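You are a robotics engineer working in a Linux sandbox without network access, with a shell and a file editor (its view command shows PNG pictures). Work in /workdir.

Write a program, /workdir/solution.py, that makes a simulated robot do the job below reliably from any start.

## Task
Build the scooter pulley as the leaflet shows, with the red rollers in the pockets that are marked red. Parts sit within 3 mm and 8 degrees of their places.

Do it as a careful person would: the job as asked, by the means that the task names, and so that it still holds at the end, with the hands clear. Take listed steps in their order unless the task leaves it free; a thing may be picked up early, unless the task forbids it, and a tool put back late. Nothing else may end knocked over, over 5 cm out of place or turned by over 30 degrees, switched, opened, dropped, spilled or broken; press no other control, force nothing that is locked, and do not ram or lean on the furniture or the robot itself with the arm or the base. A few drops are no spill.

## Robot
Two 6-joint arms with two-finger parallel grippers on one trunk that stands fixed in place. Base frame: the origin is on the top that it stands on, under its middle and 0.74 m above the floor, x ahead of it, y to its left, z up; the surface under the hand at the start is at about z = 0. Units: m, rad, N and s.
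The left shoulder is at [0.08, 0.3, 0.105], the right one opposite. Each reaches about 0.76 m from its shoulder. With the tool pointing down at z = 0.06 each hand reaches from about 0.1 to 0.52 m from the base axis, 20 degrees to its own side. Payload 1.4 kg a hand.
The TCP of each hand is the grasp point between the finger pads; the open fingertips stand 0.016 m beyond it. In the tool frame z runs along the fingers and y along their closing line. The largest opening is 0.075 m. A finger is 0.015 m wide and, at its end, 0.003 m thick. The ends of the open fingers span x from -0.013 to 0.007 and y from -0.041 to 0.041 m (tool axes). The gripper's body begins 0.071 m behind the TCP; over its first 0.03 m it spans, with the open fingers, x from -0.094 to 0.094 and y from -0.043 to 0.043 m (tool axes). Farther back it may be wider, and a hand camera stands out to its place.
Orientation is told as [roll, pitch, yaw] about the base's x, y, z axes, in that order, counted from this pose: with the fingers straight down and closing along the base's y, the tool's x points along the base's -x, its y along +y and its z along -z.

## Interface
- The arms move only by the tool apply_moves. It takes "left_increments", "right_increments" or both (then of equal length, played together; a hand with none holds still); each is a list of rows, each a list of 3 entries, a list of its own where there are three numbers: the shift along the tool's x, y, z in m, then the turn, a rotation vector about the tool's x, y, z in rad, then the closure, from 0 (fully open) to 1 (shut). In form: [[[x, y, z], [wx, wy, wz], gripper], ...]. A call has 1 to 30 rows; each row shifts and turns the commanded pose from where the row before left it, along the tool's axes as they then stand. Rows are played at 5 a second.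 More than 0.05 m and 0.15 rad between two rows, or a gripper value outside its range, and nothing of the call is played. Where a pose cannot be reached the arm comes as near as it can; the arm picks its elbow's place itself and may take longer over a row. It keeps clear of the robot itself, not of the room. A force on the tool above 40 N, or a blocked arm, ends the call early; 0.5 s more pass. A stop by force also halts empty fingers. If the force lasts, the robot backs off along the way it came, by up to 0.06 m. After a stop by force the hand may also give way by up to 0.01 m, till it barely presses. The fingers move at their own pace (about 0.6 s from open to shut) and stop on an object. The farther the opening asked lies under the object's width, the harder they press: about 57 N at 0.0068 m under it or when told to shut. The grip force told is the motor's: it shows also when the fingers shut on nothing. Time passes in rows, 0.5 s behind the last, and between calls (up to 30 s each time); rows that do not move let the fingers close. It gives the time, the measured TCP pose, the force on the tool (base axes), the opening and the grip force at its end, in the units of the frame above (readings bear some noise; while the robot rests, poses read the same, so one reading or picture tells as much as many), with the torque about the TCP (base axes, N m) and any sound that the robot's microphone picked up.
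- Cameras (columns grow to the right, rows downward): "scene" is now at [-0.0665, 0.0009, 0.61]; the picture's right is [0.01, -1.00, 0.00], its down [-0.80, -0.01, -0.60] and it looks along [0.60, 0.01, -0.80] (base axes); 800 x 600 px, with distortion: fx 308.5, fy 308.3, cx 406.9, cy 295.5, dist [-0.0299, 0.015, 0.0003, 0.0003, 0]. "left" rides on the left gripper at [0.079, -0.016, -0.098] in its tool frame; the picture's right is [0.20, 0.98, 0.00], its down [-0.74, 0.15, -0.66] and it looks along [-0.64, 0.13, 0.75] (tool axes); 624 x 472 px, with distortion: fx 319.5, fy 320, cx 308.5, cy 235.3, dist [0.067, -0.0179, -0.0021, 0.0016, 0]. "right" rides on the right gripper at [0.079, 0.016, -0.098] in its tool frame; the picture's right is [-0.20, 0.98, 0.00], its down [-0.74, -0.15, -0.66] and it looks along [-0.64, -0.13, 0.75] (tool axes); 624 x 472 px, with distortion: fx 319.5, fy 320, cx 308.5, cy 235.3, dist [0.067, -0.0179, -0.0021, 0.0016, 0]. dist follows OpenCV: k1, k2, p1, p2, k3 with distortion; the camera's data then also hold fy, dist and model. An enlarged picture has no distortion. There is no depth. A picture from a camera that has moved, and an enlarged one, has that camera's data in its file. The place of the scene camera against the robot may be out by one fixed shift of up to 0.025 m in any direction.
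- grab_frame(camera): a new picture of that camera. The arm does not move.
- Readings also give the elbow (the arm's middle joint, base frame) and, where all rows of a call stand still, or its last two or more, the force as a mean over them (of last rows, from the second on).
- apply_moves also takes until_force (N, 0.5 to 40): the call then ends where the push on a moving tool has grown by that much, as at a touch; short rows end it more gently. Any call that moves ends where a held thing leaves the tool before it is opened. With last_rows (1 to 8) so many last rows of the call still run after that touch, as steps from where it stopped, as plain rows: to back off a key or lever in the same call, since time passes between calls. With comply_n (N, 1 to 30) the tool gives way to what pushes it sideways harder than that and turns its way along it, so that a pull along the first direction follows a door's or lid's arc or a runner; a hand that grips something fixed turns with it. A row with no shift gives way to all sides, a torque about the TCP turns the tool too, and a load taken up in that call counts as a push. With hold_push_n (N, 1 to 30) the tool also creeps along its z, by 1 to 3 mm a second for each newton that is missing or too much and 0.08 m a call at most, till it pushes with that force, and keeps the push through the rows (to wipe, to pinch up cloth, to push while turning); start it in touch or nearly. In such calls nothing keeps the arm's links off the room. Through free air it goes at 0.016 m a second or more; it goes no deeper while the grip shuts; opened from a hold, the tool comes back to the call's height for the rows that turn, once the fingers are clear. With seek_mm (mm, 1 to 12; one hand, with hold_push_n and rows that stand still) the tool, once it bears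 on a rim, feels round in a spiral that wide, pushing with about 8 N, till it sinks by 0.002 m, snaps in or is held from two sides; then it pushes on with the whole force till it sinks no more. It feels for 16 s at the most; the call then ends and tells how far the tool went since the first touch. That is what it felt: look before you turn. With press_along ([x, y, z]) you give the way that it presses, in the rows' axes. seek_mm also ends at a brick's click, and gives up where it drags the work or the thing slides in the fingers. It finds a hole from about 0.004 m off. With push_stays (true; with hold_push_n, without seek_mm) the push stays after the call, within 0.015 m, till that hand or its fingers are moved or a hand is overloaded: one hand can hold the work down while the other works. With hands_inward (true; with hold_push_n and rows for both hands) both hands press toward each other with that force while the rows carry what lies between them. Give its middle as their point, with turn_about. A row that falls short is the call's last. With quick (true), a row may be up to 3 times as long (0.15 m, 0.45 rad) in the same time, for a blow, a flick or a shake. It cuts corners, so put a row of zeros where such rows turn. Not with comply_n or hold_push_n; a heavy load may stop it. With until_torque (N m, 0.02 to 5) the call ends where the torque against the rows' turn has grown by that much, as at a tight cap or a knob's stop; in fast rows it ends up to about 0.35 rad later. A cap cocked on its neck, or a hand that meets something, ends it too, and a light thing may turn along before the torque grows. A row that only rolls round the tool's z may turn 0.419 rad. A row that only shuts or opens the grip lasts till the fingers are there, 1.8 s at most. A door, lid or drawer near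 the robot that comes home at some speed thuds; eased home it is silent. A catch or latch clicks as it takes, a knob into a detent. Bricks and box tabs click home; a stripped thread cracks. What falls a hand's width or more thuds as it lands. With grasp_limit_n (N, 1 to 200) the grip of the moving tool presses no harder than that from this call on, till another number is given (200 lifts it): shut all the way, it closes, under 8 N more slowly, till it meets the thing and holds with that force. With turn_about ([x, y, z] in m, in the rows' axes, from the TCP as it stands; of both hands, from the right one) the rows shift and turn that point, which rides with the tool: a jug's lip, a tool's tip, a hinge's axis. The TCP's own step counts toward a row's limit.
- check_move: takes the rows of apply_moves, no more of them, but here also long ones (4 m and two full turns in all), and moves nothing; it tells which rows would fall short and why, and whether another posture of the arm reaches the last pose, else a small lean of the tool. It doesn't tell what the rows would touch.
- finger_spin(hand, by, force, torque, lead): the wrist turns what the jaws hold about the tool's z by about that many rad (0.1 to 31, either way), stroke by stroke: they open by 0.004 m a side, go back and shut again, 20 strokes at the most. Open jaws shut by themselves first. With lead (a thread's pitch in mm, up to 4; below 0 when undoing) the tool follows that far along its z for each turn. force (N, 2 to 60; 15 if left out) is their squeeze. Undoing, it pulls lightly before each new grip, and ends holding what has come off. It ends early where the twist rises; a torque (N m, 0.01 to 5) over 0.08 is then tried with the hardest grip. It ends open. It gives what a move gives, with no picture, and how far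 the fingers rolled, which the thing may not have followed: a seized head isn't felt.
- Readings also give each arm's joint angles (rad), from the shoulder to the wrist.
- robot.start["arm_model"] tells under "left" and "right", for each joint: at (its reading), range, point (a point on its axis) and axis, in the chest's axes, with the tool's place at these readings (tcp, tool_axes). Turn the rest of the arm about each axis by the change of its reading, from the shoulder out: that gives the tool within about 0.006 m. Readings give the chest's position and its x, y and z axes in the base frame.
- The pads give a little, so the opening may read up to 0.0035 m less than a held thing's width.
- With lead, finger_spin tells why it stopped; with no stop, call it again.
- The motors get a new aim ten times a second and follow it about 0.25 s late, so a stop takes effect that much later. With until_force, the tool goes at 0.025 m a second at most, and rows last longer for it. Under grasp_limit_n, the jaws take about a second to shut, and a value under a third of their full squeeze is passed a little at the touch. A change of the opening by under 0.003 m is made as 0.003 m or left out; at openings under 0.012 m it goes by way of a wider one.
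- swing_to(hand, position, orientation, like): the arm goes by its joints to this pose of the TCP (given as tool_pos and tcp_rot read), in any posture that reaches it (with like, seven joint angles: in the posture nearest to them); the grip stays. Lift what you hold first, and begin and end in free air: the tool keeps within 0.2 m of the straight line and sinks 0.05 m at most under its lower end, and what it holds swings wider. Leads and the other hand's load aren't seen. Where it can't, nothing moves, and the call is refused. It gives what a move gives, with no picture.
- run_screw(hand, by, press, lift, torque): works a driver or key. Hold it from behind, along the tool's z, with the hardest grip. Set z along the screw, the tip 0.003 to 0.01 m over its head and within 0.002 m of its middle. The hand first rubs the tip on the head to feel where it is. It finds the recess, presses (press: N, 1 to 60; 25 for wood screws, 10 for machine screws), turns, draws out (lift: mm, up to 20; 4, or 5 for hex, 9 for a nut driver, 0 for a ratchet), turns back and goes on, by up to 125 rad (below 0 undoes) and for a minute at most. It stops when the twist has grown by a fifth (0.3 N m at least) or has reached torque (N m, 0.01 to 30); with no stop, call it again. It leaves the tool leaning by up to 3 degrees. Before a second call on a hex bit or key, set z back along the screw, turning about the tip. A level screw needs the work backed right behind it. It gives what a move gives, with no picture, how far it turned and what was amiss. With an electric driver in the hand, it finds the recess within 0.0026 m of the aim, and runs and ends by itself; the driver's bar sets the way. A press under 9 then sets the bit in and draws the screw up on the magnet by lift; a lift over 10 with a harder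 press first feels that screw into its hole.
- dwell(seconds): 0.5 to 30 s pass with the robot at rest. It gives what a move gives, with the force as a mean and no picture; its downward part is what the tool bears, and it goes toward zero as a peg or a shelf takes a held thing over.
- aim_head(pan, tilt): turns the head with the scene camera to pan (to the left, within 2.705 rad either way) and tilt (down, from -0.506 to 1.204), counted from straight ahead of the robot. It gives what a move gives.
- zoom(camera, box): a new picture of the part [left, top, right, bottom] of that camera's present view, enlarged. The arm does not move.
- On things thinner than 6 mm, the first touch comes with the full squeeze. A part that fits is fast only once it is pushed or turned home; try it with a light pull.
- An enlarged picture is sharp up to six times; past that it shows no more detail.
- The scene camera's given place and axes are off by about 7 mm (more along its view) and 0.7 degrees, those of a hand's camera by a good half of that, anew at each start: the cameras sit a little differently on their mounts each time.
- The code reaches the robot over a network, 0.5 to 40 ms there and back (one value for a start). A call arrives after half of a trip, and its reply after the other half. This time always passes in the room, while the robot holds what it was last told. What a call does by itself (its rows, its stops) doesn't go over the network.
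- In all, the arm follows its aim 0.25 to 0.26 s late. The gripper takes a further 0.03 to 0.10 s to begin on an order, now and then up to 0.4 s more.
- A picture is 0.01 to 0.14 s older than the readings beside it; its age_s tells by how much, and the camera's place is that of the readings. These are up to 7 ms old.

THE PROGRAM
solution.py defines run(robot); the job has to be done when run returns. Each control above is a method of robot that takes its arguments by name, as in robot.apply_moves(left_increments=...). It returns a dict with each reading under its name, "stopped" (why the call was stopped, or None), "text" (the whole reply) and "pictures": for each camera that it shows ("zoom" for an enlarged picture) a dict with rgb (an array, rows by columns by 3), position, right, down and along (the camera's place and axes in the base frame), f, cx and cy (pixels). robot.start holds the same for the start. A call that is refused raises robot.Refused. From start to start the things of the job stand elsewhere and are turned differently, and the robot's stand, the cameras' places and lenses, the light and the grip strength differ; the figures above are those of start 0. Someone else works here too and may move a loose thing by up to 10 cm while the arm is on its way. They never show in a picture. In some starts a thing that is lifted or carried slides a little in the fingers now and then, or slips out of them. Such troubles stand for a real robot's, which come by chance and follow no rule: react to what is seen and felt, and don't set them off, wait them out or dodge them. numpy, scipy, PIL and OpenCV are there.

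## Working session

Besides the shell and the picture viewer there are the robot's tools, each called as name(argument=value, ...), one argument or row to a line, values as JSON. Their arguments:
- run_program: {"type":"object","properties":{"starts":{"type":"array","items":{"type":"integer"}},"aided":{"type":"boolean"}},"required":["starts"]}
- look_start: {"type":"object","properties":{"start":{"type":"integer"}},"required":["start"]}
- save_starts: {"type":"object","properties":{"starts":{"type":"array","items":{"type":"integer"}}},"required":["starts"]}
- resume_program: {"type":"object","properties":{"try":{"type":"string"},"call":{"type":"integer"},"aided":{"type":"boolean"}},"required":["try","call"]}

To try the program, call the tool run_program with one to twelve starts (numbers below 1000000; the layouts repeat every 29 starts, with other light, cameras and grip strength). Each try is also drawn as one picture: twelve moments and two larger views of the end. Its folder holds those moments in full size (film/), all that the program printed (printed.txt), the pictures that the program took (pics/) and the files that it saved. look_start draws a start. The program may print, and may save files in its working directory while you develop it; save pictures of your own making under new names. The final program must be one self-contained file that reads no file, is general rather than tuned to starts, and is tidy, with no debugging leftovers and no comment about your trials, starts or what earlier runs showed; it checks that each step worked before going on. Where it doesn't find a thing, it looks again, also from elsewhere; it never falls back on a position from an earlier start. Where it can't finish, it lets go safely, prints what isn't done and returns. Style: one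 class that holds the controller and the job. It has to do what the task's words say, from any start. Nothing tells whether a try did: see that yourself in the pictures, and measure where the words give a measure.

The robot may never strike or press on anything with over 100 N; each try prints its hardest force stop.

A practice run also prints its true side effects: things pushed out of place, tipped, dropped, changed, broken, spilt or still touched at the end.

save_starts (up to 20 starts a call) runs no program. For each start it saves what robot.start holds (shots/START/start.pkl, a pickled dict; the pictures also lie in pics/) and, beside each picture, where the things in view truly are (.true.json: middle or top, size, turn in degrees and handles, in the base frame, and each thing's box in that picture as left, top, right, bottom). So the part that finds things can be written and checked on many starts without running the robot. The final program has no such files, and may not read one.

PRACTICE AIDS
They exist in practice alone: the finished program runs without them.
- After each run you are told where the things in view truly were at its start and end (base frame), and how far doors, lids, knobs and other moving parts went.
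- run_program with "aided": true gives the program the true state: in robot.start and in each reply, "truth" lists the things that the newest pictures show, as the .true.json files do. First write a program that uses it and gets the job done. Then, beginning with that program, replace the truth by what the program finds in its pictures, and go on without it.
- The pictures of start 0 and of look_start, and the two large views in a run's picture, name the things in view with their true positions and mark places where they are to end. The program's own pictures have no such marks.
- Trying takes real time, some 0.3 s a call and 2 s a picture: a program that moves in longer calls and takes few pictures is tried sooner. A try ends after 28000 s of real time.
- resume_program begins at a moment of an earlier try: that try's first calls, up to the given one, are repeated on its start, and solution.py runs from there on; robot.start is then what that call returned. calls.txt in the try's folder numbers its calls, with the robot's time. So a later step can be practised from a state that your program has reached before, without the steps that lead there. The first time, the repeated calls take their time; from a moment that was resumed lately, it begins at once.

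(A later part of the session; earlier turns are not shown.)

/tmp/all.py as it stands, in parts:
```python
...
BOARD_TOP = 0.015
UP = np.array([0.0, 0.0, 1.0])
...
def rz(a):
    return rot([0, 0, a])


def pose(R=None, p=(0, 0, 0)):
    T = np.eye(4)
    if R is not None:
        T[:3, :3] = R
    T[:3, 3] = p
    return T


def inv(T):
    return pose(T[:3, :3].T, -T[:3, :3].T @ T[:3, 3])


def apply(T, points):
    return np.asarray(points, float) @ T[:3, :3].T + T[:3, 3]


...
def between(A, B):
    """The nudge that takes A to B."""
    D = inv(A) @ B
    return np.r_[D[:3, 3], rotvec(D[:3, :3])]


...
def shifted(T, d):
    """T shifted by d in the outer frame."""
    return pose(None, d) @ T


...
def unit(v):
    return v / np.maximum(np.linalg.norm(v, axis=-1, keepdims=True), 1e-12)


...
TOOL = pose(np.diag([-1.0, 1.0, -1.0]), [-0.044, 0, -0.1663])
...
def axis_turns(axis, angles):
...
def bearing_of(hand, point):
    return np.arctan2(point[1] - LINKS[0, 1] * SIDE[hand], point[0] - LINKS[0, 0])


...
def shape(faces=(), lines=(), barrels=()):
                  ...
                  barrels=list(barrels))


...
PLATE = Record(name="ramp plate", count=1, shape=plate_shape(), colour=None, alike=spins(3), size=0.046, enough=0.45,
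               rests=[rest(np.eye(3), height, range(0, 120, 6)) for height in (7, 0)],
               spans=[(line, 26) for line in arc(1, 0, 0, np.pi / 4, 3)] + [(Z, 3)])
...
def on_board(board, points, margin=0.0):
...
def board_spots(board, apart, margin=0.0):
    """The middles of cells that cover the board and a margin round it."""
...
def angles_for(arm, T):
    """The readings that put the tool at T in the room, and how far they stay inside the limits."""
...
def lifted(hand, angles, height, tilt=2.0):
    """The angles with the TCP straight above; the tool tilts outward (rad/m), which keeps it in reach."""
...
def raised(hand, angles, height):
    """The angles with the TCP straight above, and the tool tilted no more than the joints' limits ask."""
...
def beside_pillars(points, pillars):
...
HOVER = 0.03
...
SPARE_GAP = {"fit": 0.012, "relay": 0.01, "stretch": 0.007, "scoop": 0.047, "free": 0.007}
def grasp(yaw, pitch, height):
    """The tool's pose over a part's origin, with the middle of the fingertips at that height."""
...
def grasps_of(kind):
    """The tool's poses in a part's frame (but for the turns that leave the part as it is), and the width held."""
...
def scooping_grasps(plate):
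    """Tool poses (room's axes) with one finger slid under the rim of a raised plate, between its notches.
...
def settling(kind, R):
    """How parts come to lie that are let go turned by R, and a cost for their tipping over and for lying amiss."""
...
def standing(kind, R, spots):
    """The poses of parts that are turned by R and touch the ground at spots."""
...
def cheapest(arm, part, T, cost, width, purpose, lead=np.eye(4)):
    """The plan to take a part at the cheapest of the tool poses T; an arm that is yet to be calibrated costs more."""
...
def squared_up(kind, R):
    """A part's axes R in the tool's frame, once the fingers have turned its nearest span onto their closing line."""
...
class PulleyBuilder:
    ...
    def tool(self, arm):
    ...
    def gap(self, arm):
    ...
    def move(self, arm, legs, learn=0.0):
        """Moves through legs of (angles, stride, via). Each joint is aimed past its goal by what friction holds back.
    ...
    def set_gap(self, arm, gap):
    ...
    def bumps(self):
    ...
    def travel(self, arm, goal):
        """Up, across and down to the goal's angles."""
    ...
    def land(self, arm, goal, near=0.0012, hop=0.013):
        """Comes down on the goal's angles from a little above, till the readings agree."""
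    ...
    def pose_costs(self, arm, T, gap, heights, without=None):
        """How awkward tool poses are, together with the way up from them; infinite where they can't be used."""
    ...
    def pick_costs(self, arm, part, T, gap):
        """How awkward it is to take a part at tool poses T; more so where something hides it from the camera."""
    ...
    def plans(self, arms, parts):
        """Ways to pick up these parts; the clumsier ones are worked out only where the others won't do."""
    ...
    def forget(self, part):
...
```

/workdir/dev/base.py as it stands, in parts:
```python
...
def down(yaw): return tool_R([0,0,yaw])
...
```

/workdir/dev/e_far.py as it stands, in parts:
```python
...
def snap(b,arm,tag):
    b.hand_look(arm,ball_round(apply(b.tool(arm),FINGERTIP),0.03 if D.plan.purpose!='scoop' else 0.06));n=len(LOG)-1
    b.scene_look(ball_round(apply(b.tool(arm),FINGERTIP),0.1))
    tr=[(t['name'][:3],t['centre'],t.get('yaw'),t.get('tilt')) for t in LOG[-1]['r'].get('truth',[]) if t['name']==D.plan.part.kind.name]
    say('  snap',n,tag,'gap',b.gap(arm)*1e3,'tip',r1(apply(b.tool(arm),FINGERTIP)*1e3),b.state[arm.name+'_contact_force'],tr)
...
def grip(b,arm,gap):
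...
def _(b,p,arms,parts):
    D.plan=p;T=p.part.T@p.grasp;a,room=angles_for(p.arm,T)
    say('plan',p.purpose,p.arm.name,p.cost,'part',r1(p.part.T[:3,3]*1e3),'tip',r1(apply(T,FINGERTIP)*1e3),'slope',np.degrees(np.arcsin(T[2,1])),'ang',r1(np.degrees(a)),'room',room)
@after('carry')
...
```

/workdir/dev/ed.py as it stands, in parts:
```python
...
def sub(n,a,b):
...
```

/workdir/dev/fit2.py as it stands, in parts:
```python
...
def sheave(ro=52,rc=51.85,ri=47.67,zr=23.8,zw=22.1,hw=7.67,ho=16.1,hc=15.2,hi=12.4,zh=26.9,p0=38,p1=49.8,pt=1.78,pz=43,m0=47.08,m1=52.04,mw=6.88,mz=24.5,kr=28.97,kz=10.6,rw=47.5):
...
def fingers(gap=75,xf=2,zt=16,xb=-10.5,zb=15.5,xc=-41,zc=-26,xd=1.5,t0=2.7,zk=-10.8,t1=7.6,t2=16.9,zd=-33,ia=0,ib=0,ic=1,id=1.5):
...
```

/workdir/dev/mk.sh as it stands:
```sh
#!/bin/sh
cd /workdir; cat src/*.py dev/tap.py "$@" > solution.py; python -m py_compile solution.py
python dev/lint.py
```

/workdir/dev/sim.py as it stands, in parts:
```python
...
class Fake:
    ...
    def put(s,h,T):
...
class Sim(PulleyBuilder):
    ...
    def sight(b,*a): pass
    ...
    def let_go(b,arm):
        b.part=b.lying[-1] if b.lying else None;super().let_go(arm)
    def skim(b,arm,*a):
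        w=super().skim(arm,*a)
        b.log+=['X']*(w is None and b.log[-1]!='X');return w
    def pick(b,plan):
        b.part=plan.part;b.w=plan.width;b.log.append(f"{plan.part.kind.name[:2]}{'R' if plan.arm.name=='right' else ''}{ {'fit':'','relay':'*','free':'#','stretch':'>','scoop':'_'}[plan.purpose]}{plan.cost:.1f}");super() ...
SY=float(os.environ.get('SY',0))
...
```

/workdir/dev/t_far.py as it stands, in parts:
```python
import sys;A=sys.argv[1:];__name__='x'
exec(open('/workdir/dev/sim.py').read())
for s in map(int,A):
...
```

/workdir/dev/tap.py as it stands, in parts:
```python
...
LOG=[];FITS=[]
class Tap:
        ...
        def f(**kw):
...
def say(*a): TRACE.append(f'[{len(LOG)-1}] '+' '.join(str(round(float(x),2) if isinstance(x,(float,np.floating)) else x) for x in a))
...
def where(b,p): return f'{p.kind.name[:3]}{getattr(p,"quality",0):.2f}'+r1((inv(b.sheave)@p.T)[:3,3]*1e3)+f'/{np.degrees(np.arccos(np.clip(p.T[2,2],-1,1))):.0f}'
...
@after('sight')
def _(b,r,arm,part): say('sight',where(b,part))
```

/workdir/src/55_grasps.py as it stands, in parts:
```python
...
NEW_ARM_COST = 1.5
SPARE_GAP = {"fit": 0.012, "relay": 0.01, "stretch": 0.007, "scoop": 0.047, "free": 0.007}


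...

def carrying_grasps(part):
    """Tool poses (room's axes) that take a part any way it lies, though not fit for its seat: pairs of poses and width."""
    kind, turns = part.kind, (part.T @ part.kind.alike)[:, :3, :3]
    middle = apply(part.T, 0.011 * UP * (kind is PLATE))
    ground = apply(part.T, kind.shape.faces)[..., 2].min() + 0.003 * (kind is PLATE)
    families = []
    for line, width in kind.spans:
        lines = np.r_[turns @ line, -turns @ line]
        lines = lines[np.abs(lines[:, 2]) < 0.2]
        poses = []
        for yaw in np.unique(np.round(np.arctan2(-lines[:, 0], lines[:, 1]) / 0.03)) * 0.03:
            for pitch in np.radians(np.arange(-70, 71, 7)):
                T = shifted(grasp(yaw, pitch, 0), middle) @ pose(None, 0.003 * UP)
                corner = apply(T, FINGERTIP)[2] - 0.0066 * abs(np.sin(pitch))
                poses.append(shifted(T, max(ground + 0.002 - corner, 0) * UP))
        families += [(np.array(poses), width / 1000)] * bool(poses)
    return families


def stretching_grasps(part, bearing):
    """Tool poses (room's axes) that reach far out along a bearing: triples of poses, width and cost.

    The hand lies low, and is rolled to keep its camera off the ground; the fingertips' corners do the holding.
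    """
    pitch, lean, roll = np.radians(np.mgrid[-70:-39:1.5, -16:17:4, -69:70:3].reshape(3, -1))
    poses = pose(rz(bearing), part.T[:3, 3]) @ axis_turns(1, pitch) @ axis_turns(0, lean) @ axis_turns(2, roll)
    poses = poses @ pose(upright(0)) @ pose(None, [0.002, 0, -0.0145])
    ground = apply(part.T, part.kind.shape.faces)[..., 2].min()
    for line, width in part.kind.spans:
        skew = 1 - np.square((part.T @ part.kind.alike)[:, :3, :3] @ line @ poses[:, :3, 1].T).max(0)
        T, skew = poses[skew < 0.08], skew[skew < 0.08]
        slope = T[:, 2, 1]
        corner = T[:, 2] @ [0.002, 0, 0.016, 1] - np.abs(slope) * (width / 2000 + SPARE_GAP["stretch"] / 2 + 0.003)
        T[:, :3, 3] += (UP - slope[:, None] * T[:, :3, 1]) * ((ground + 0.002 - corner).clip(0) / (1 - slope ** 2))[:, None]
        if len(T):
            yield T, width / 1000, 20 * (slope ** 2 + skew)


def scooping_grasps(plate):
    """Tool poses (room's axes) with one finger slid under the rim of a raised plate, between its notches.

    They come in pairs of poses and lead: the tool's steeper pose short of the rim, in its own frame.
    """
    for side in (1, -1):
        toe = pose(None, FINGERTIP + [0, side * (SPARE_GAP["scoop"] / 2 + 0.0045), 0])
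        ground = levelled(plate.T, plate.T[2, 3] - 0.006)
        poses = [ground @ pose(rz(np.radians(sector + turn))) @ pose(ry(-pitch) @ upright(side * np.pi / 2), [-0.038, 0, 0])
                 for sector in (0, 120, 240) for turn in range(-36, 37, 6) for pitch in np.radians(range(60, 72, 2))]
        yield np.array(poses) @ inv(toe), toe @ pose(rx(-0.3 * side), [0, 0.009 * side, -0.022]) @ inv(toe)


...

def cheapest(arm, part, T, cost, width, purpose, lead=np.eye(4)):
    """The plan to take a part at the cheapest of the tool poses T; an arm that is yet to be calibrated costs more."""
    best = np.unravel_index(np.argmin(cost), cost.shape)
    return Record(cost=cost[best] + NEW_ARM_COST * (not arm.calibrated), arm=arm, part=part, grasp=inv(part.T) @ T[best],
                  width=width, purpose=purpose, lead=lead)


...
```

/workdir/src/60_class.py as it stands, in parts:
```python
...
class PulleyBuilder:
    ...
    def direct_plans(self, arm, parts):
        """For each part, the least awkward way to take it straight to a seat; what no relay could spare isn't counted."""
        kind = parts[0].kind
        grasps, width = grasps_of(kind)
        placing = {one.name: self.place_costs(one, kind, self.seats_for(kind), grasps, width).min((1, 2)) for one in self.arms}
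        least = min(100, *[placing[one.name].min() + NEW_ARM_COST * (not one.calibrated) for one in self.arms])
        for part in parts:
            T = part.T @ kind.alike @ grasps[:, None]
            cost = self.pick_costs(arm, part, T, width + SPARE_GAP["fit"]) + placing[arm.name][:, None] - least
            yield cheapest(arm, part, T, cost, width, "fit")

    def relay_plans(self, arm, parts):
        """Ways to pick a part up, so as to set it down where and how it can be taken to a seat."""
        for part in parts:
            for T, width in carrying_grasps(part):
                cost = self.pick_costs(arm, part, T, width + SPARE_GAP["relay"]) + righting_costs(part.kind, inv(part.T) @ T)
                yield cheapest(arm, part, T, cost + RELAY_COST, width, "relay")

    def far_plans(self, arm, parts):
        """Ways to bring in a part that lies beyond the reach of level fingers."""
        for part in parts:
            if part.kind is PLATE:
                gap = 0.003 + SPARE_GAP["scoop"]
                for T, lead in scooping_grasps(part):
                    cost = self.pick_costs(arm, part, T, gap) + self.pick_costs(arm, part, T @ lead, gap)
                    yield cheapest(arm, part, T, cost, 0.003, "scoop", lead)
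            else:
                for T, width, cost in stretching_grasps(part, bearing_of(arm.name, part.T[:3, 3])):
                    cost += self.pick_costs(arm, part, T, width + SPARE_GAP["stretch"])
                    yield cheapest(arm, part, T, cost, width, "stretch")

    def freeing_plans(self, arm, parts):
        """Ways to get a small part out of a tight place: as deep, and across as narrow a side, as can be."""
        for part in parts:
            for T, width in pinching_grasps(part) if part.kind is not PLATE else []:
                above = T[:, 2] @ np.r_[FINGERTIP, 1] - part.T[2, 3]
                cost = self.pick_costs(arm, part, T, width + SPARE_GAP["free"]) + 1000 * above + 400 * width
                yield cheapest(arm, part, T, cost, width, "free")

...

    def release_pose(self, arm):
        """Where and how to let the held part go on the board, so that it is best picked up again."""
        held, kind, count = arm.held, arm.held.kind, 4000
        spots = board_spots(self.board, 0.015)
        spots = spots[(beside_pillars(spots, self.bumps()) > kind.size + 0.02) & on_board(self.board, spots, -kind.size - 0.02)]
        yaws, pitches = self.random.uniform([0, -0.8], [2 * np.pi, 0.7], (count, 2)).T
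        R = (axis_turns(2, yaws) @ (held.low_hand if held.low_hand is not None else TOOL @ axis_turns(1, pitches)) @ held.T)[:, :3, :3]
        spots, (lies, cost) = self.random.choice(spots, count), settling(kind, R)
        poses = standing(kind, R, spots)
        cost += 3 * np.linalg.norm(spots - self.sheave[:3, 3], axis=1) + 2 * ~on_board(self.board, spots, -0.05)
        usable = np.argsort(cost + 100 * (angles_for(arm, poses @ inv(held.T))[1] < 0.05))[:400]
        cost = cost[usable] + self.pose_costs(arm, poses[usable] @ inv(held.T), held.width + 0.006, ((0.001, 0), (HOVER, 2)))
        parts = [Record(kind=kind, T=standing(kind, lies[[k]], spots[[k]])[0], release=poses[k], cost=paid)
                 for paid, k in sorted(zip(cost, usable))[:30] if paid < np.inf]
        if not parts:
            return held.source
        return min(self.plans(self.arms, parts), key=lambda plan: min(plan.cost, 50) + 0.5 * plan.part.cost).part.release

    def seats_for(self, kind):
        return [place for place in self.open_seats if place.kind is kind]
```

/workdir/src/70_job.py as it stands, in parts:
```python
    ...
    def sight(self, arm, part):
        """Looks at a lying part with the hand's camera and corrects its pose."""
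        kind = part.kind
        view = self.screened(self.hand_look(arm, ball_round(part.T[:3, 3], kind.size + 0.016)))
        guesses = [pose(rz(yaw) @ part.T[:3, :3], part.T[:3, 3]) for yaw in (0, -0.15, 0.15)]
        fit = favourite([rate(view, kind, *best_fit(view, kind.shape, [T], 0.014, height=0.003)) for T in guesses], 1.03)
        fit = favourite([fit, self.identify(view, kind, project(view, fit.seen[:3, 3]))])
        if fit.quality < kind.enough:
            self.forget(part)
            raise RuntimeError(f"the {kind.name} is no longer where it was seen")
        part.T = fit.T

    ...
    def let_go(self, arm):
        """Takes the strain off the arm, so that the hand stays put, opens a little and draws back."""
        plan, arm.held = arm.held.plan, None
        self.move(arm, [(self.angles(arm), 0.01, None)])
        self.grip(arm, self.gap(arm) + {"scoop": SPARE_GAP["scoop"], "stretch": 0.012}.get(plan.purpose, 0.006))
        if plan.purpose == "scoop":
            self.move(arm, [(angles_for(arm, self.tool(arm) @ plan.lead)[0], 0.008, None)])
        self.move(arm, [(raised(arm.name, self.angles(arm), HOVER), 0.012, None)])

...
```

View /tmp/m.png

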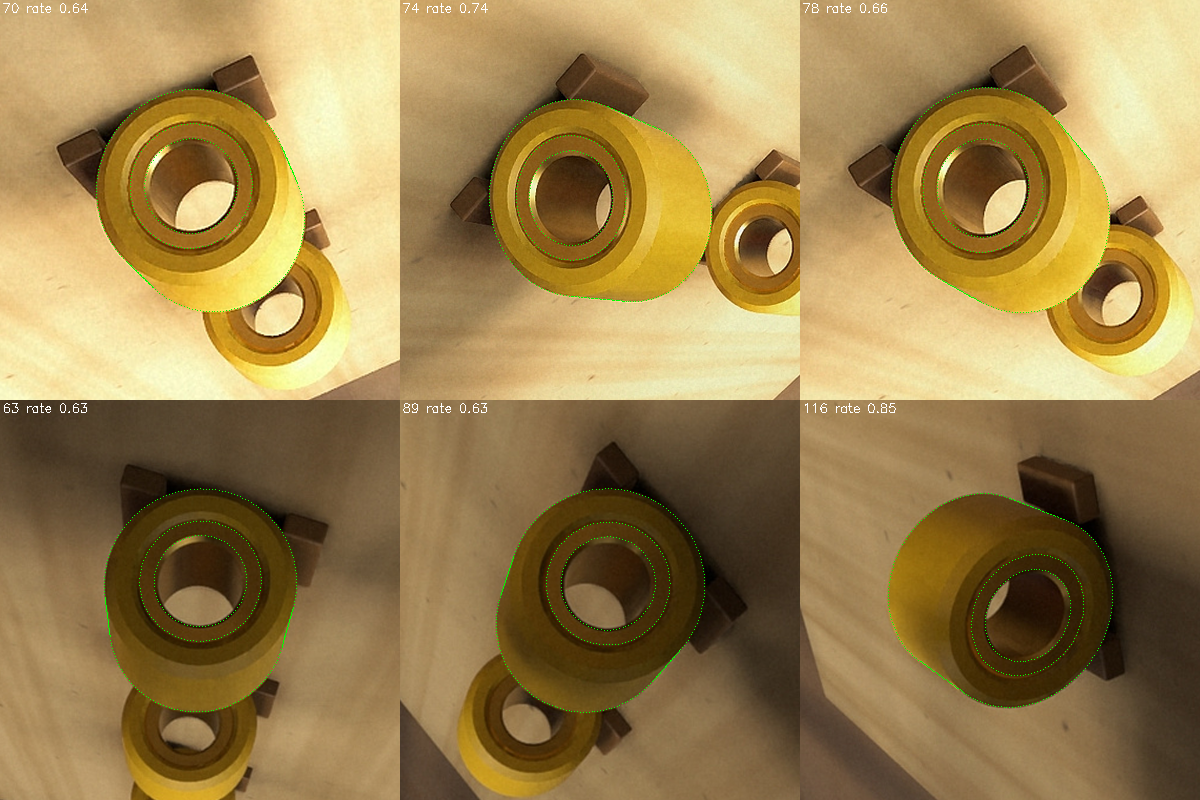

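```bash
cd /workdir; PYTHONPATH=dev python - <<'E'
from ed import *
sub(55,'''SPARE_GAP = {"fit": 0.012, "relay": 0.01, "stretch": 0.007, "scoop": 0.047, "free": 0.007}
''','''
# The manners of grasping. spare: how much wider than the part the fingers open to take it; press: how far they go on
# after landing; parting: how much they open to let it go; low: whether the hand lies low instead of pointing down.
FIT = Record(spare=0.012, press=0, parting=0.006, low=False)
RELAY = Record(spare=0.01, press=0, parting=0.006, low=False)
FREE = Record(spare=0.007, press=0.002, parting=0.006, low=False)
STRETCH = Record(spare=0.007, press=0.005, parting=0.012, low=True)
SCOOP = Record(spare=0.047, press=0.004, parting=0.047, low=True)
''')
sub(55,'SPARE_GAP["stretch"]','STRETCH.spare')
sub(55,'SPARE_GAP["scoop"]','SCOOP.spare')
sub(55,'[-0.038, 0, 0]','[-0.04, 0, 0]')
sub(55,'cost, width, purpose, lead','cost, width, manner, lead')
sub(55,'purpose=purpose','manner=manner')
sub(55,'''        T[:, :3, 3] += (UP - slope[:, None] * T[:, :3, 1]) * ((ground + 0.002 - corner).clip(0) / (1 - slope ** 2))[:, None]
''','''        T[:, :3, 3] += shallower(T) * ((ground + 0.002 - corner).clip(0) / np.sqrt(1 - slope ** 2))[:, None]
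''')
sub(55,'''def stretching_grasps(''','''def shallower(T):
    """The way up along the faces of the fingers, for tool poses T."""
    return unit(UP - T[..., 2, 1, None] * T[..., :3, 1])


def stretching_grasps(''')
sub(60,'width + SPARE_GAP["fit"]','width + FIT.spare');sub(60,'width, "fit")','width, FIT)')
sub(60,'width + SPARE_GAP["relay"]','width + RELAY.spare');sub(60,'width, "relay")','width, RELAY)')
sub(60,'width + SPARE_GAP["free"]','width + FREE.spare');sub(60,'width, "free")','width, FREE)')
put(60,'far_plans','''
    def far_plans(self, arm, parts):
        """Ways to bring in a part that lies beyond the reach of level fingers.

        Where the part seems to float, the stretched arm sags by that much, and has that much less room.
        """
        for part in parts:
            ground = BOARD_TOP * on_board(self.board, part.T[:3, 3]) + PLATE.rests[0].height * (part.kind is PLATE)
            sunk = pose(None, np.clip(ground - underside(part), -0.008, 0.004) * UP)
            if part.kind is PLATE:
                for T, lead in scooping_grasps(part):
                    cost = sum(self.pick_costs(arm, part, sunk @ there, 0.003 + SCOOP.spare) for there in (T, T @ lead))
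                    yield cheapest(arm, part, T, cost, 0.003, SCOOP, lead)
            else:
                for T, width, cost in stretching_grasps(part, bearing_of(arm.name, part.T[:3, 3])):
                    cost += self.pick_costs(arm, part, sunk @ T, width + STRETCH.spare)
                    yield cheapest(arm, part, T, cost, width, STRETCH)
''')
sub(55,'ground = apply(part.T, kind.shape.faces)[..., 2].min() + 0.003','ground = underside(part) + 0.003')
sub(55,'''    ground = apply(part.T, part.kind.shape.faces)[..., 2].min()
''','')
sub(55,'shallower(T) * ((ground + 0.002','shallower(T) * ((underside(part) + 0.002')
sub(55,'''def carrying_grasps(''','''def underside(part):
    return apply(part.T, part.kind.shape.faces)[..., 2].min()


def carrying_grasps(''')
put(60,'release_pose','''
    def release_pose(self, arm):
        """Where and how to let the held part go on the board, so that it is best picked up again."""
        held, kind, manner, count = arm.held, arm.held.kind, arm.held.plan.manner, 4000
        spots = board_spots(self.board, 0.015)
        spots = spots[(beside_pillars(spots, self.bumps()) > kind.size + 0.02) & on_board(self.board, spots, -kind.size - 0.02)]
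        yaws, pitches = self.random.uniform([0, -0.8], [2 * np.pi, 0.7], (count, 2)).T
        hands = held.source @ held.plan.grasp if manner.low else TOOL @ axis_turns(1, pitches)
        R = (axis_turns(2, yaws) @ hands @ held.T)[:, :3, :3]
        spots, (lies, cost) = self.random.choice(spots, count), settling(kind, R)
        poses = standing(kind, R, spots)
        tools = poses @ inv(held.T)
        cost += 3 * np.linalg.norm(spots - self.sheave[:3, 3], axis=1) + 2 * ~on_board(self.board, spots, -0.05)
        usable = np.argsort(cost + 100 * (angles_for(arm, tools)[1] < 0.05))[:400]
        leaving = tools[usable] @ np.array([[np.eye(4)], [held.plan.lead]])
        cost = cost[usable] + self.pose_costs(arm, leaving, held.width + manner.parting, ((0.001, 0), (HOVER, 2))).max(0)
        parts = [Record(kind=kind, T=standing(kind, lies[[k]], spots[[k]])[0], release=poses[k], cost=paid)
                 for paid, k in sorted(zip(cost, usable))[:30] if paid < np.inf]
        if not parts:
            return held.source
        return min(self.plans(self.arms, parts), key=lambda plan: min(plan.cost, 50) + 0.5 * plan.part.cost).part.release
''')
sub(70,'''        guesses = [pose(rz(yaw) @ part.T[:3, :3], part.T[:3, 3]) for yaw in (0, -0.15, 0.15)]
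''','''        guesses = [pose(rz(yaw) @ part.T[:3, :3], part.T[:3, 3] + rise * UP) for rise in (0, 0.006) for yaw in (0, -0.15, 0.15)]
''')
put(70,'pick','''
    def approach(self, plan):
        """Hovers over the part and looks, till the plan that follows from the picture suits the hand's pose."""
        arm, part = plan.arm, plan.part
        for _ in range(4):
            self.set_gap(arm, plan.width + max(FIT.spare, plan.manner.spare))
            expected = part.T @ plan.grasp @ plan.lead
            self.travel(arm, lifted(arm.name, angles_for(arm, expected)[0], HOVER))
            self.sight(arm, part)
            plan = self.plan([arm], [part])
            if (np.abs(between(expected, part.T @ plan.grasp @ plan.lead)) < np.repeat([0.012, 0.3], 3)).all():
                return plan
        raise RuntimeError(f"the pose of the {part.kind.name} is unclear")

    def reach_for(self, plan):
        """Brings the open fingers round the part. A stretched arm has play, so it looks once more from just above."""
        arm, part = plan.arm, plan.part
        goal, middle = part.T @ plan.grasp, part.T[:3, 3]
        if plan.manner is STRETCH:
            self.land(arm, raised(arm.name, angles_for(arm, goal)[0], 0.012), 0.003)
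            self.sight(arm, part)
            goal = shifted(goal, (part.T[:3, 3] - middle).clip(-0.006, 0.006))
            plan.grasp = inv(part.T) @ goal
        self.set_gap(arm, plan.width + plan.manner.spare)
        self.land(arm, angles_for(arm, goal @ plan.lead)[0])
        if plan.manner.press:
            self.move(arm, [(angles_for(arm, shifted(goal, -plan.manner.press * shallower(goal)))[0], 0.004, None)])

    def pick(self, plan):
        plan = self.approach(plan)
        arm, part, kind = plan.arm, plan.part, plan.part.kind
        self.reach_for(plan)
        self.grip(arm, 0)
        self.forget(part)
        turn, narrowest = plan.grasp[:3, :3].T, plan.width
        if plan.manner.low:
            turn = squared_up(kind, turn)
        if plan.manner is FREE:
            usual = grasps_of(kind)[0]
            turn, narrowest = usual[len(usual) // 2, :3, :3].T, min(width for _, width in kind.spans) / 1000
        taken = pose(turn, (inv(self.tool(arm)) @ part.T)[:3, 3] * [1, 0, 1])
        arm.held = Record(kind=kind, T=taken, taken=taken, width=self.gap(arm) + 0.001, source=part.T, plan=plan,
                          fits=plan.manner is FIT)
        if not max(narrowest - 0.004, 0.001) < self.gap(arm) < plan.width + 0.002:
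            self.let_go(arm)
            raise RuntimeError(f"the fingers did not get the {kind.name}")
''')
sub(70,'''self.gap(arm) + {"scoop": SPARE_GAP["scoop"], "stretch": 0.012}.get(plan.purpose, 0.006))
        if plan.purpose == "scoop":''','''self.gap(arm) + plan.manner.parting)
        if plan.manner is SCOOP:''')
sub('dev/sim.py',"{ {'fit':'','relay':'*','free':'#','stretch':'>','scoop':'_'}[plan.purpose]}","{ ['','*','#','>','_'][[FIT,RELAY,FREE,STRETCH,SCOOP].index(plan.manner)]}")
sub('dev/sim.py','''{plan.cost:.1f}");''','''{plan.cost:.1f}"+f"s{np.degrees(np.arcsin(abs((plan.part.T@plan.grasp)[2,1]))):.0f}"*(plan.manner is STRETCH));''')
sub('dev/sim.py','''    def skim(b''','''    def release_pose(b,arm):
        T=super().release_pose(arm);b.log.append('NOSPOT' if T is arm.held.source else f'({T[0,3]:.2f},{T[1,3]:.2f})');return T
    def skim(b''')
sub('dev/e_far.py',"D.plan.purpose!='scoop'","D.plan.manner is not SCOOP")
sub('dev/e_far.py',"p.purpose,","['fit','relay','free','stretch','scoop'][[FIT,RELAY,FREE,STRETCH,SCOOP].index(p.manner)],")
sub('dev/tap.py',"def _(b,r,arm,part): say('sight',where(b,part))","def _(b,r,arm,part): part.quality=max(f['q'] for f in FITS if f['tag']=='rate' and f['call']==len(LOG)-1);say('sight',where(b,part))")
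E
grep -n "purpose\|SPARE_GAP" src/*.py dev/e_drop.py dev/tap.py dev/sim.py dev/t_far.py; python dev/sim.py 0 1 1 25 27
```

```text
1 27s clr-13 cal1 boR0.5 reR0.7 reR0.6 X cal1 re0.6 X yeR*7.9 (0.41,-0.08) yeR0.6 ye>4.5s12 NOSPOT X HIT-9@9/10l:set_down>carry>travel>move HIT-13@1/2l:assemble>advance>set_down>move Setback: a move ended early: out of reach NOSPOT X HIT-10@0/9l:set_down>carry>travel>move HIT-9@9/10l:set_down>carry>travel>move HIT-13@1/2l:assemble>advance>set_down>move NOSPOT X HIT-10@0/9l:set_down>carry>travel>move HIT-9@9/10l:set_down>carry>travel>move HIT-13@1/2l:assemble>advance>set_down>move NOSPOT X HIT-10@0/9l:set_down>carry>travel>move HIT-9@9/10l:set_down>carry>travel>move HIT-13@1/2l:assemble>advance>set_down>move NOSPOT X HIT-10@0/9l:set_down>carry>travel>move HIT-9@9/10l:set_down>carry>travel>move HIT-13@1/2l:assemble>advance>set_down>move NOSPOT X HIT-10@0/9l:set_down>carry>travel>move HIT-9@9/10l:set_down>carry>travel>move HIT-13@1/2l:assemble>advance>set_down>move NOSPOT X HIT-10@0/9l:set_down>carry>travel>move HIT-9@9/10l:set_down>carry>travel>move HIT-13@1/2l:assemble>advance>set_down>move Stopped: a move ended early: out of reach NOSPOT X HIT-10@0/9l:set_down>carry>travel>move HIT-9@9/10l:set_down>carry>travel>move HIT-13@1/2l:build>withdraw>set_down>move NOSPOT X HIT-10@0/9l:set_down>carry>travel>move HIT-9@9/10l:set_down>carry>travel>move HIT-13@1/2l:build>withdraw>set_down>move NOSPOT X HIT-10@0/9l:set_down>carry>travel>move HIT-9@9/10l:set_down>carry>travel>move HIT-13@1/2l:build>withdraw>set_down>move
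25 43s clr-4 cal1 boR0.5 reR0.5 reR0.6 X cal1 re0.7 yeR*7.9 (0.39,-0.08) yeR0.6 yeR>2.9s8 (0.41,-0.08) yeR0.6 X yeR>7.9s29 NOSPOT HIT-4@3/4r:assemble>advance>set_down>move HIT-4@1/2r:set_down>let_go>let_go>move HIT-4@0/2r:set_down>let_go>let_go>grip yeR>7.5s29 NOSPOT HIT-4@3/4r:assemble>advance>set_down>move HIT-4@1/2r:set_down>let_go>let_go>move HIT-4@0/2r:set_down>let_go>let_go>grip yeR>7.5s29 NOSPOT HIT-4@3/4r:assemble>advance>set_down>move HIT-4@0/2r:set_down>let_go>let_go>move HIT-4@0/2r:set_down>let_go>let_go>grip yeR>7.5s29 NOSPOT HIT-4@3/4r:assemble>advance>set_down>move HIT-4@0/2r:set_down>let_go>let_go>move HIT-4@0/2r:set_down>let_go>let_go>grip yeR>7.5s29 NOSPOT HIT-4@3/4r:assemble>advance>set_down>move HIT-4@0/2r:set_down>let_go>let_go>move HIT-4@0/2r:set_down>let_go>let_go>grip yeR>7.5s29 NOSPOT HIT-4@3/4r:assemble>advance>set_down>move HIT-4@1/2r:set_down>let_go>let_go>move HIT-4@0/2r:set_down>let_go>let_go>grip yeR>7.5s29 NOSPOT HIT-4@3/4r:assemble>advance>set_down>move HIT-4@0/2r:set_down>let_go>let_go>move HIT-4@0/2r:set_down>let_go>let_go>grip Stopped: a part does not stay in its seat
27 32s clr-11 cal1 boR0.6 reR0.8 reR0.6 X cal1 re0.6 X ye>2.5s7 (0.45,-0.07) yeR0.4 ye>6.3s22 NOSPOT X HIT-7@9/10l:set_down>carry>travel>move HIT-11@1/2l:assemble>advance>set_down>move Setback: a move ended early: out of reach NOSPOT X HIT-7@0/9l:set_down>carry>travel>move HIT-7@9/10l:set_down>carry>travel>move HIT-11@1/2l:assemble>advance>set_down>move NOSPOT X HIT-7@0/9l:set_down>carry>travel>move HIT-7@9/10l:set_down>carry>travel>move HIT-11@1/2l:assemble>advance>set_down>move NOSPOT X HIT-7@0/9l:set_down>carry>travel>move HIT-7@9/10l:set_down>carry>travel>move HIT-11@1/2l:assemble>advance>set_down>move NOSPOT X HIT-7@0/9l:set_down>carry>travel>move HIT-7@9/10l:set_down>carry>travel>move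 HIT-11@1/2l:assemble>advance>set_down>move NOSPOT X HIT-7@0/9l:set_down>carry>travel>move HIT-7@9/10l:set_down>carry>travel>move HIT-11@1/2l:assemble>advance>set_down>move NOSPOT X HIT-7@0/9l:set_down>carry>travel>move HIT-7@9/10l:set_down>carry>travel>move HIT-11@1/2l:assemble>advance>set_down>move Stopped: a move ended early: out of reach NOSPOT X HIT-7@0/9l:set_down>carry>travel>move HIT-7@9/10l:set_down>carry>travel>move HIT-11@1/2l:build>withdraw>set_down>move NOSPOT X HIT-7@0/9l:set_down>carry>travel>move HIT-7@9/10l:set_down>carry>travel>move HIT-11@1/2l:build>withdraw>set_down>move NOSPOT X HIT-7@0/9l:set_down>carry>travel>move HIT-7@9/10l:set_down>carry>travel>move HIT-11@1/2l:build>withdraw>set_down>move
```

```bash
cd /workdir; PYTHONPATH=dev python - <<'E'
from ed import *
sub(60,'''        hands = held.source @ held.plan.grasp if manner.low else TOOL @ axis_turns(1, pitches)
''','''        taken_at, rolls = held.source @ held.plan.grasp, self.random.uniform(-0.2, 0.2, count)
        hands = axis_turns(0, rolls) @ axis_turns(1, pitches / 4) @ taken_at if manner.low else TOOL @ axis_turns(1, pitches)
''')
sub(60,'''            return held.source
''','''            return pose((taken_at @ held.T)[:3, :3], held.source[:3, 3])
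''')
sub(55,'parting=0.012','parting=0.008')
E
python dev/sim.py 0 1 1 25 27 | cut -c1-900
```

```text
1 41s clr-2 cal1 boR0.5 reR0.7 reR0.6 X cal1 re0.6 X yeR*7.9 (0.41,-0.08) yeR0.6 ye>4.5s12 (0.45,-0.15) X yeR0.4 X ye>10.7s38 (0.39,-0.11) ye0.6 raR_4.5 (0.38,-0.11) raR0.5 guR1.4 guR*4.5 (0.39,-0.08) guR0.8 guR*6.9 (0.41,-0.08) guR0.6 X
25 35s clr-1 cal1 boR0.5 reR0.5 reR0.6 X cal1 re0.7 yeR*7.9 (0.42,-0.14) yeR0.6 yeR>2.9s8 (0.39,-0.08) yeR0.6 X yeR>7.9s29 (0.35,-0.07) ye1.6 raR4.7 X gu3.2 guR*4.5 (0.42,-0.14) guR0.9 guR*4.5 (0.41,-0.12) guR0.8 X
27 47s clr-2 cal1 boR0.6 reR0.8 reR0.6 X cal1 re0.6 X ye>2.5s7 (0.41,-0.07) yeR0.5 ye>6.3s22 (0.53,-0.15) X yeR0.7 X ye>14.0s46 (0.41,-0.04) ye0.6 raR_4.0 (0.30,-0.08) X raR0.7 guR1.0 gu0.6 guR*6.6 (0.42,-0.08) guR0.6 X
```

```bash
cd /workdir; sh dev/mk.sh dev/e_far.py
```

```text
(no output)
```

run_program(
  starts=[27,56,1,25],
  aided=true,
)

```text
start 27: the program ran to its end; ended at 310 s after 185 calls; force stops 0; side effects: none; picture: runs/027_start27/film.png
truly, at the start (base frame, m): red roller middle [0.409, 0.02, 0.024], turned -90.0 degrees; yellow roller middle [0.659, 0.019, 0.024], turned -90.0 degrees; red roller middle [0.354, 0.02, 0.024], turned -90.0 degrees; yellow roller middle [0.714, 0.018, 0.024], turned -90.0 degrees; red roller middle [0.299, 0.02, 0.024], turned -90.0 degrees; yellow roller middle [0.769, 0.018, 0.024], turned -90.0 degrees; pulley boss middle [0.348, -0.186, 0.029], turned 110.0 degrees; ramp plate middle [0.768, -0.102, 0.03], turned 180.0 degrees; guide shoe middle [0.385, -0.104, 0.023], turned -39.0 degrees; guide shoe middle [0.602, -0.196, 0.023], turned 142.0 degrees; guide shoe middle [0.22, -0.061, 0.023], turned 56.0 degrees; leaflet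 middle [0.536, -0.323, 0.133], turned 180.0 degrees; pulley board middle [0.534, -0.066, 0.015], turned 180.0 degrees; pulley sheave middle [0.534, -0.046, 0.037], turned 180.0 degrees
truly, at the end (base frame, m): red roller middle [0.409, 0.02, 0.024], turned -90.0 degrees; yellow roller middle [0.395, -0.015, 0.024], turned -15.0 degrees; red roller middle [0.354, 0.02, 0.024], turned -90.0 degrees; yellow roller middle [0.437, -0.151, 0.024], turned 14.0 degrees; red roller middle [0.299, 0.02, 0.024], turned -90.0 degrees; yellow roller middle [0.78, -0.036, 0.024], turned -104.0 degrees; pulley boss middle [0.348, -0.186, 0.029], turned 110.0 degrees; ramp plate middle [0.302, -0.068, 0.023], turned -130.0 degrees; guide shoe middle [0.385, -0.104, 0.023], turned -39.0 degrees; guide shoe middle [0.602, -0.196, 0.023], turned 142.0 degrees; guide shoe middle [0.22, -0.061, 0.023], turned 56.0 degrees; leaflet middle [0.536, -0.323, 0.133], turned 180.0 degrees; pulley board middle [0.534, -0.066, 0.015], turned 180.0 degrees; pulley sheave middle [0.534, -0.046, 0.037], turned 180.0 degrees
[139] Setback the fingers did not get the yellow roller
[145] Setback the yellow roller is out of reach
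[148] Setback the yellow roller is out of reach

start 56: the program ran to its end; ended at 382 s after 249 calls; force stops 0; side effects: none; picture: runs/027_start56/film.png
truly, at the start (base frame, m): red roller middle [0.409, 0.02, 0.024], turned -90.0 degrees; yellow roller middle [0.659, 0.019, 0.024], turned -90.0 degrees; red roller middle [0.354, 0.02, 0.024], turned -90.0 degrees; yellow roller middle [0.714, 0.018, 0.024], turned -90.0 degrees; red roller middle [0.299, 0.02, 0.024], turned -90.0 degrees; yellow roller middle [0.769, 0.018, 0.024], turned -90.0 degrees; pulley boss middle [0.348, -0.186, 0.029], turned 110.0 degrees; ramp plate middle [0.768, -0.102, 0.03], turned 180.0 degrees; guide shoe middle [0.385, -0.104, 0.023], turned -39.0 degrees; guide shoe middle [0.602, -0.196, 0.023], turned 142.0 degrees; guide shoe middle [0.22, -0.061, 0.023], turned 56.0 degrees; leaflet middle [0.536, -0.323, 0.133], turned 180.0 degrees; pulley board middle [0.534, -0.066, 0.015], turned 180.0 degrees; pulley sheave middle [0.534, -0.046, 0.037], turned 180.0 degrees
truly, at the end (base frame, m): red roller middle [0.409, 0.02, 0.024], turned -90.0 degrees; yellow roller middle [0.438, -0.026, 0.024], turned -10.0 degrees; red roller middle [0.354, 0.02, 0.024], turned -90.0 degrees; yellow roller middle [0.408, -0.134, 0.024], turned 6.0 degrees; red roller middle [0.299, 0.02, 0.024], turned -90.0 degrees; yellow roller middle [0.771, -0.029, 0.024], turned -106.0 degrees; pulley boss middle [0.348, -0.186, 0.029], turned 110.0 degrees; ramp plate middle [0.325, -0.067, 0.023], turned -131.0 degrees; guide shoe middle [0.385, -0.104, 0.023], turned -39.0 degrees; guide shoe middle [0.602, -0.196, 0.023], turned 142.0 degrees; guide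 shoe middle [0.22, -0.061, 0.023], turned 56.0 degrees; leaflet middle [0.536, -0.323, 0.133], turned 180.0 degrees; pulley board middle [0.534, -0.066, 0.015], turned 180.0 degrees; pulley sheave middle [0.534, -0.046, 0.037], turned 180.0 degrees
[148] Setback the fingers did not get the yellow roller
[178] Setback the fingers did not get the yellow roller
[209] Setback the fingers did not get the yellow roller

start 1: the program ran to its end; ended at 286 s after 184 calls; force stops 0; side effects: none; picture: runs/027_start1/film.png
truly, at the start (base frame, m): red roller middle [0.383, 0.01, 0.024], turned -91.0 degrees; yellow roller middle [0.633, 0.004, 0.024], turned -91.0 degrees; red roller middle [0.328, 0.011, 0.024], turned -91.0 degrees; yellow roller middle [0.688, 0.002, 0.024], turned -91.0 degrees; red roller middle [0.273, 0.012, 0.024], turned -91.0 degrees; yellow roller middle [0.743, 0.001, 0.024], turned -91.0 degrees; pulley boss middle [0.363, -0.131, 0.029], turned -87.0 degrees; ramp plate middle [0.74, -0.119, 0.03], turned 179.0 degrees; guide shoe middle [0.381, -0.204, 0.023], turned -97.0 degrees; guide shoe middle [0.622, -0.139, 0.023], turned 145.0 degrees; guide shoe middle [0.2, -0.093, 0.023], turned 52.0 degrees; leaflet middle [0.526, -0.333, 0.133], turned 179.0 degrees; pulley board middle [0.506, -0.079, 0.015], turned 179.0 degrees; pulley sheave middle [0.507, -0.059, 0.037], turned 179.0 degrees
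truly, at the end (base frame, m): red roller middle [0.373, 0.007, 0.024], turned -91.0 degrees; yellow roller middle [0.411, -0.042, 0.024], turned 33.0 degrees; red roller middle [0.318, 0.008, 0.024], turned -91.0 degrees; yellow roller middle [0.41, -0.111, 0.024], turned -39.0 degrees; red roller middle [0.263, 0.009, 0.024], turned 89.0 degrees; yellow roller middle [0.484, -0.149, 0.024], turned -150.0 degrees; pulley boss middle [0.354, -0.134, 0.029], turned -87.0 degrees; ramp plate middle [0.258, -0.155, 0.023], turned -121.0 degrees; guide shoe middle [0.372, -0.207, 0.023], turned -96.0 degrees; guide shoe middle [0.613, -0.14, 0.023], turned 145.0 degrees; guide shoe middle [0.19, -0.096, 0.023], turned 53.0 degrees; leaflet middle [0.526, -0.333, 0.133], turned 179.0 degrees; pulley board middle [0.496, -0.08, 0.015], turned 179.0 degrees; pulley sheave middle [0.497, -0.06, 0.037], turned 179.0 degrees

start 25: the program ran to its end; ended at 283 s after 182 calls; force stops 0; side effects: none; picture: runs/027_start25/film.png
truly, at the start (base frame, m): red roller middle [0.371, 0.01, 0.024], turned -93.0 degrees; yellow roller middle [0.62, -0.005, 0.024], turned -93.0 degrees; red roller middle [0.316, 0.013, 0.024], turned -93.0 degrees; yellow roller middle [0.675, -0.008, 0.024], turned -93.0 degrees; red roller middle [0.261, 0.017, 0.024], turned -93.0 degrees; yellow roller middle [0.73, -0.011, 0.024], turned -93.0 degrees; pulley boss middle [0.358, -0.123, 0.029], turned 92.0 degrees; ramp plate middle [0.723, -0.131, 0.03], turned 177.0 degrees; guide shoe middle [0.467, -0.169, 0.023], turned -2.0 degrees; guide shoe middle [0.375, -0.027, 0.023], turned 5.0 degrees; guide shoe middle [0.216, -0.051, 0.023], turned 65.0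 degrees; leaflet middle [0.482, -0.347, 0.133], turned 179.0 degrees; pulley board middle [0.49, -0.082, 0.015], turned 177.0 degrees; pulley sheave middle [0.492, -0.062, 0.037], turned 177.0 degrees
truly, at the end (base frame, m): red roller middle [0.371, 0.01, 0.024], turned -93.0 degrees; yellow roller middle [0.419, -0.137, 0.024], turned 83.0 degrees; red roller middle [0.316, 0.013, 0.024], turned -93.0 degrees; yellow roller middle [0.373, -0.076, 0.024], turned -34.0 degrees; red roller middle [0.261, 0.017, 0.024], turned -93.0 degrees; yellow roller middle [0.321, -0.064, 0.024], turned -6.0 degrees; pulley boss middle [0.358, -0.123, 0.029], turned 92.0 degrees; ramp plate middle [0.226, -0.147, 0.023], turned -123.0 degrees; guide shoe middle [0.467, -0.169, 0.023], turned -2.0 degrees; guide shoe middle [0.375, -0.027, 0.023], turned 5.0 degrees; guide shoe middle [0.216, -0.051, 0.023], turned 65.0 degrees; leaflet middle [0.482, -0.347, 0.133], turned 179.0 degrees; pulley board middle [0.49, -0.082, 0.015], turned 177.0 degrees; pulley sheave middle [0.491, -0.062, 0.037], turned 178.0 degrees
```

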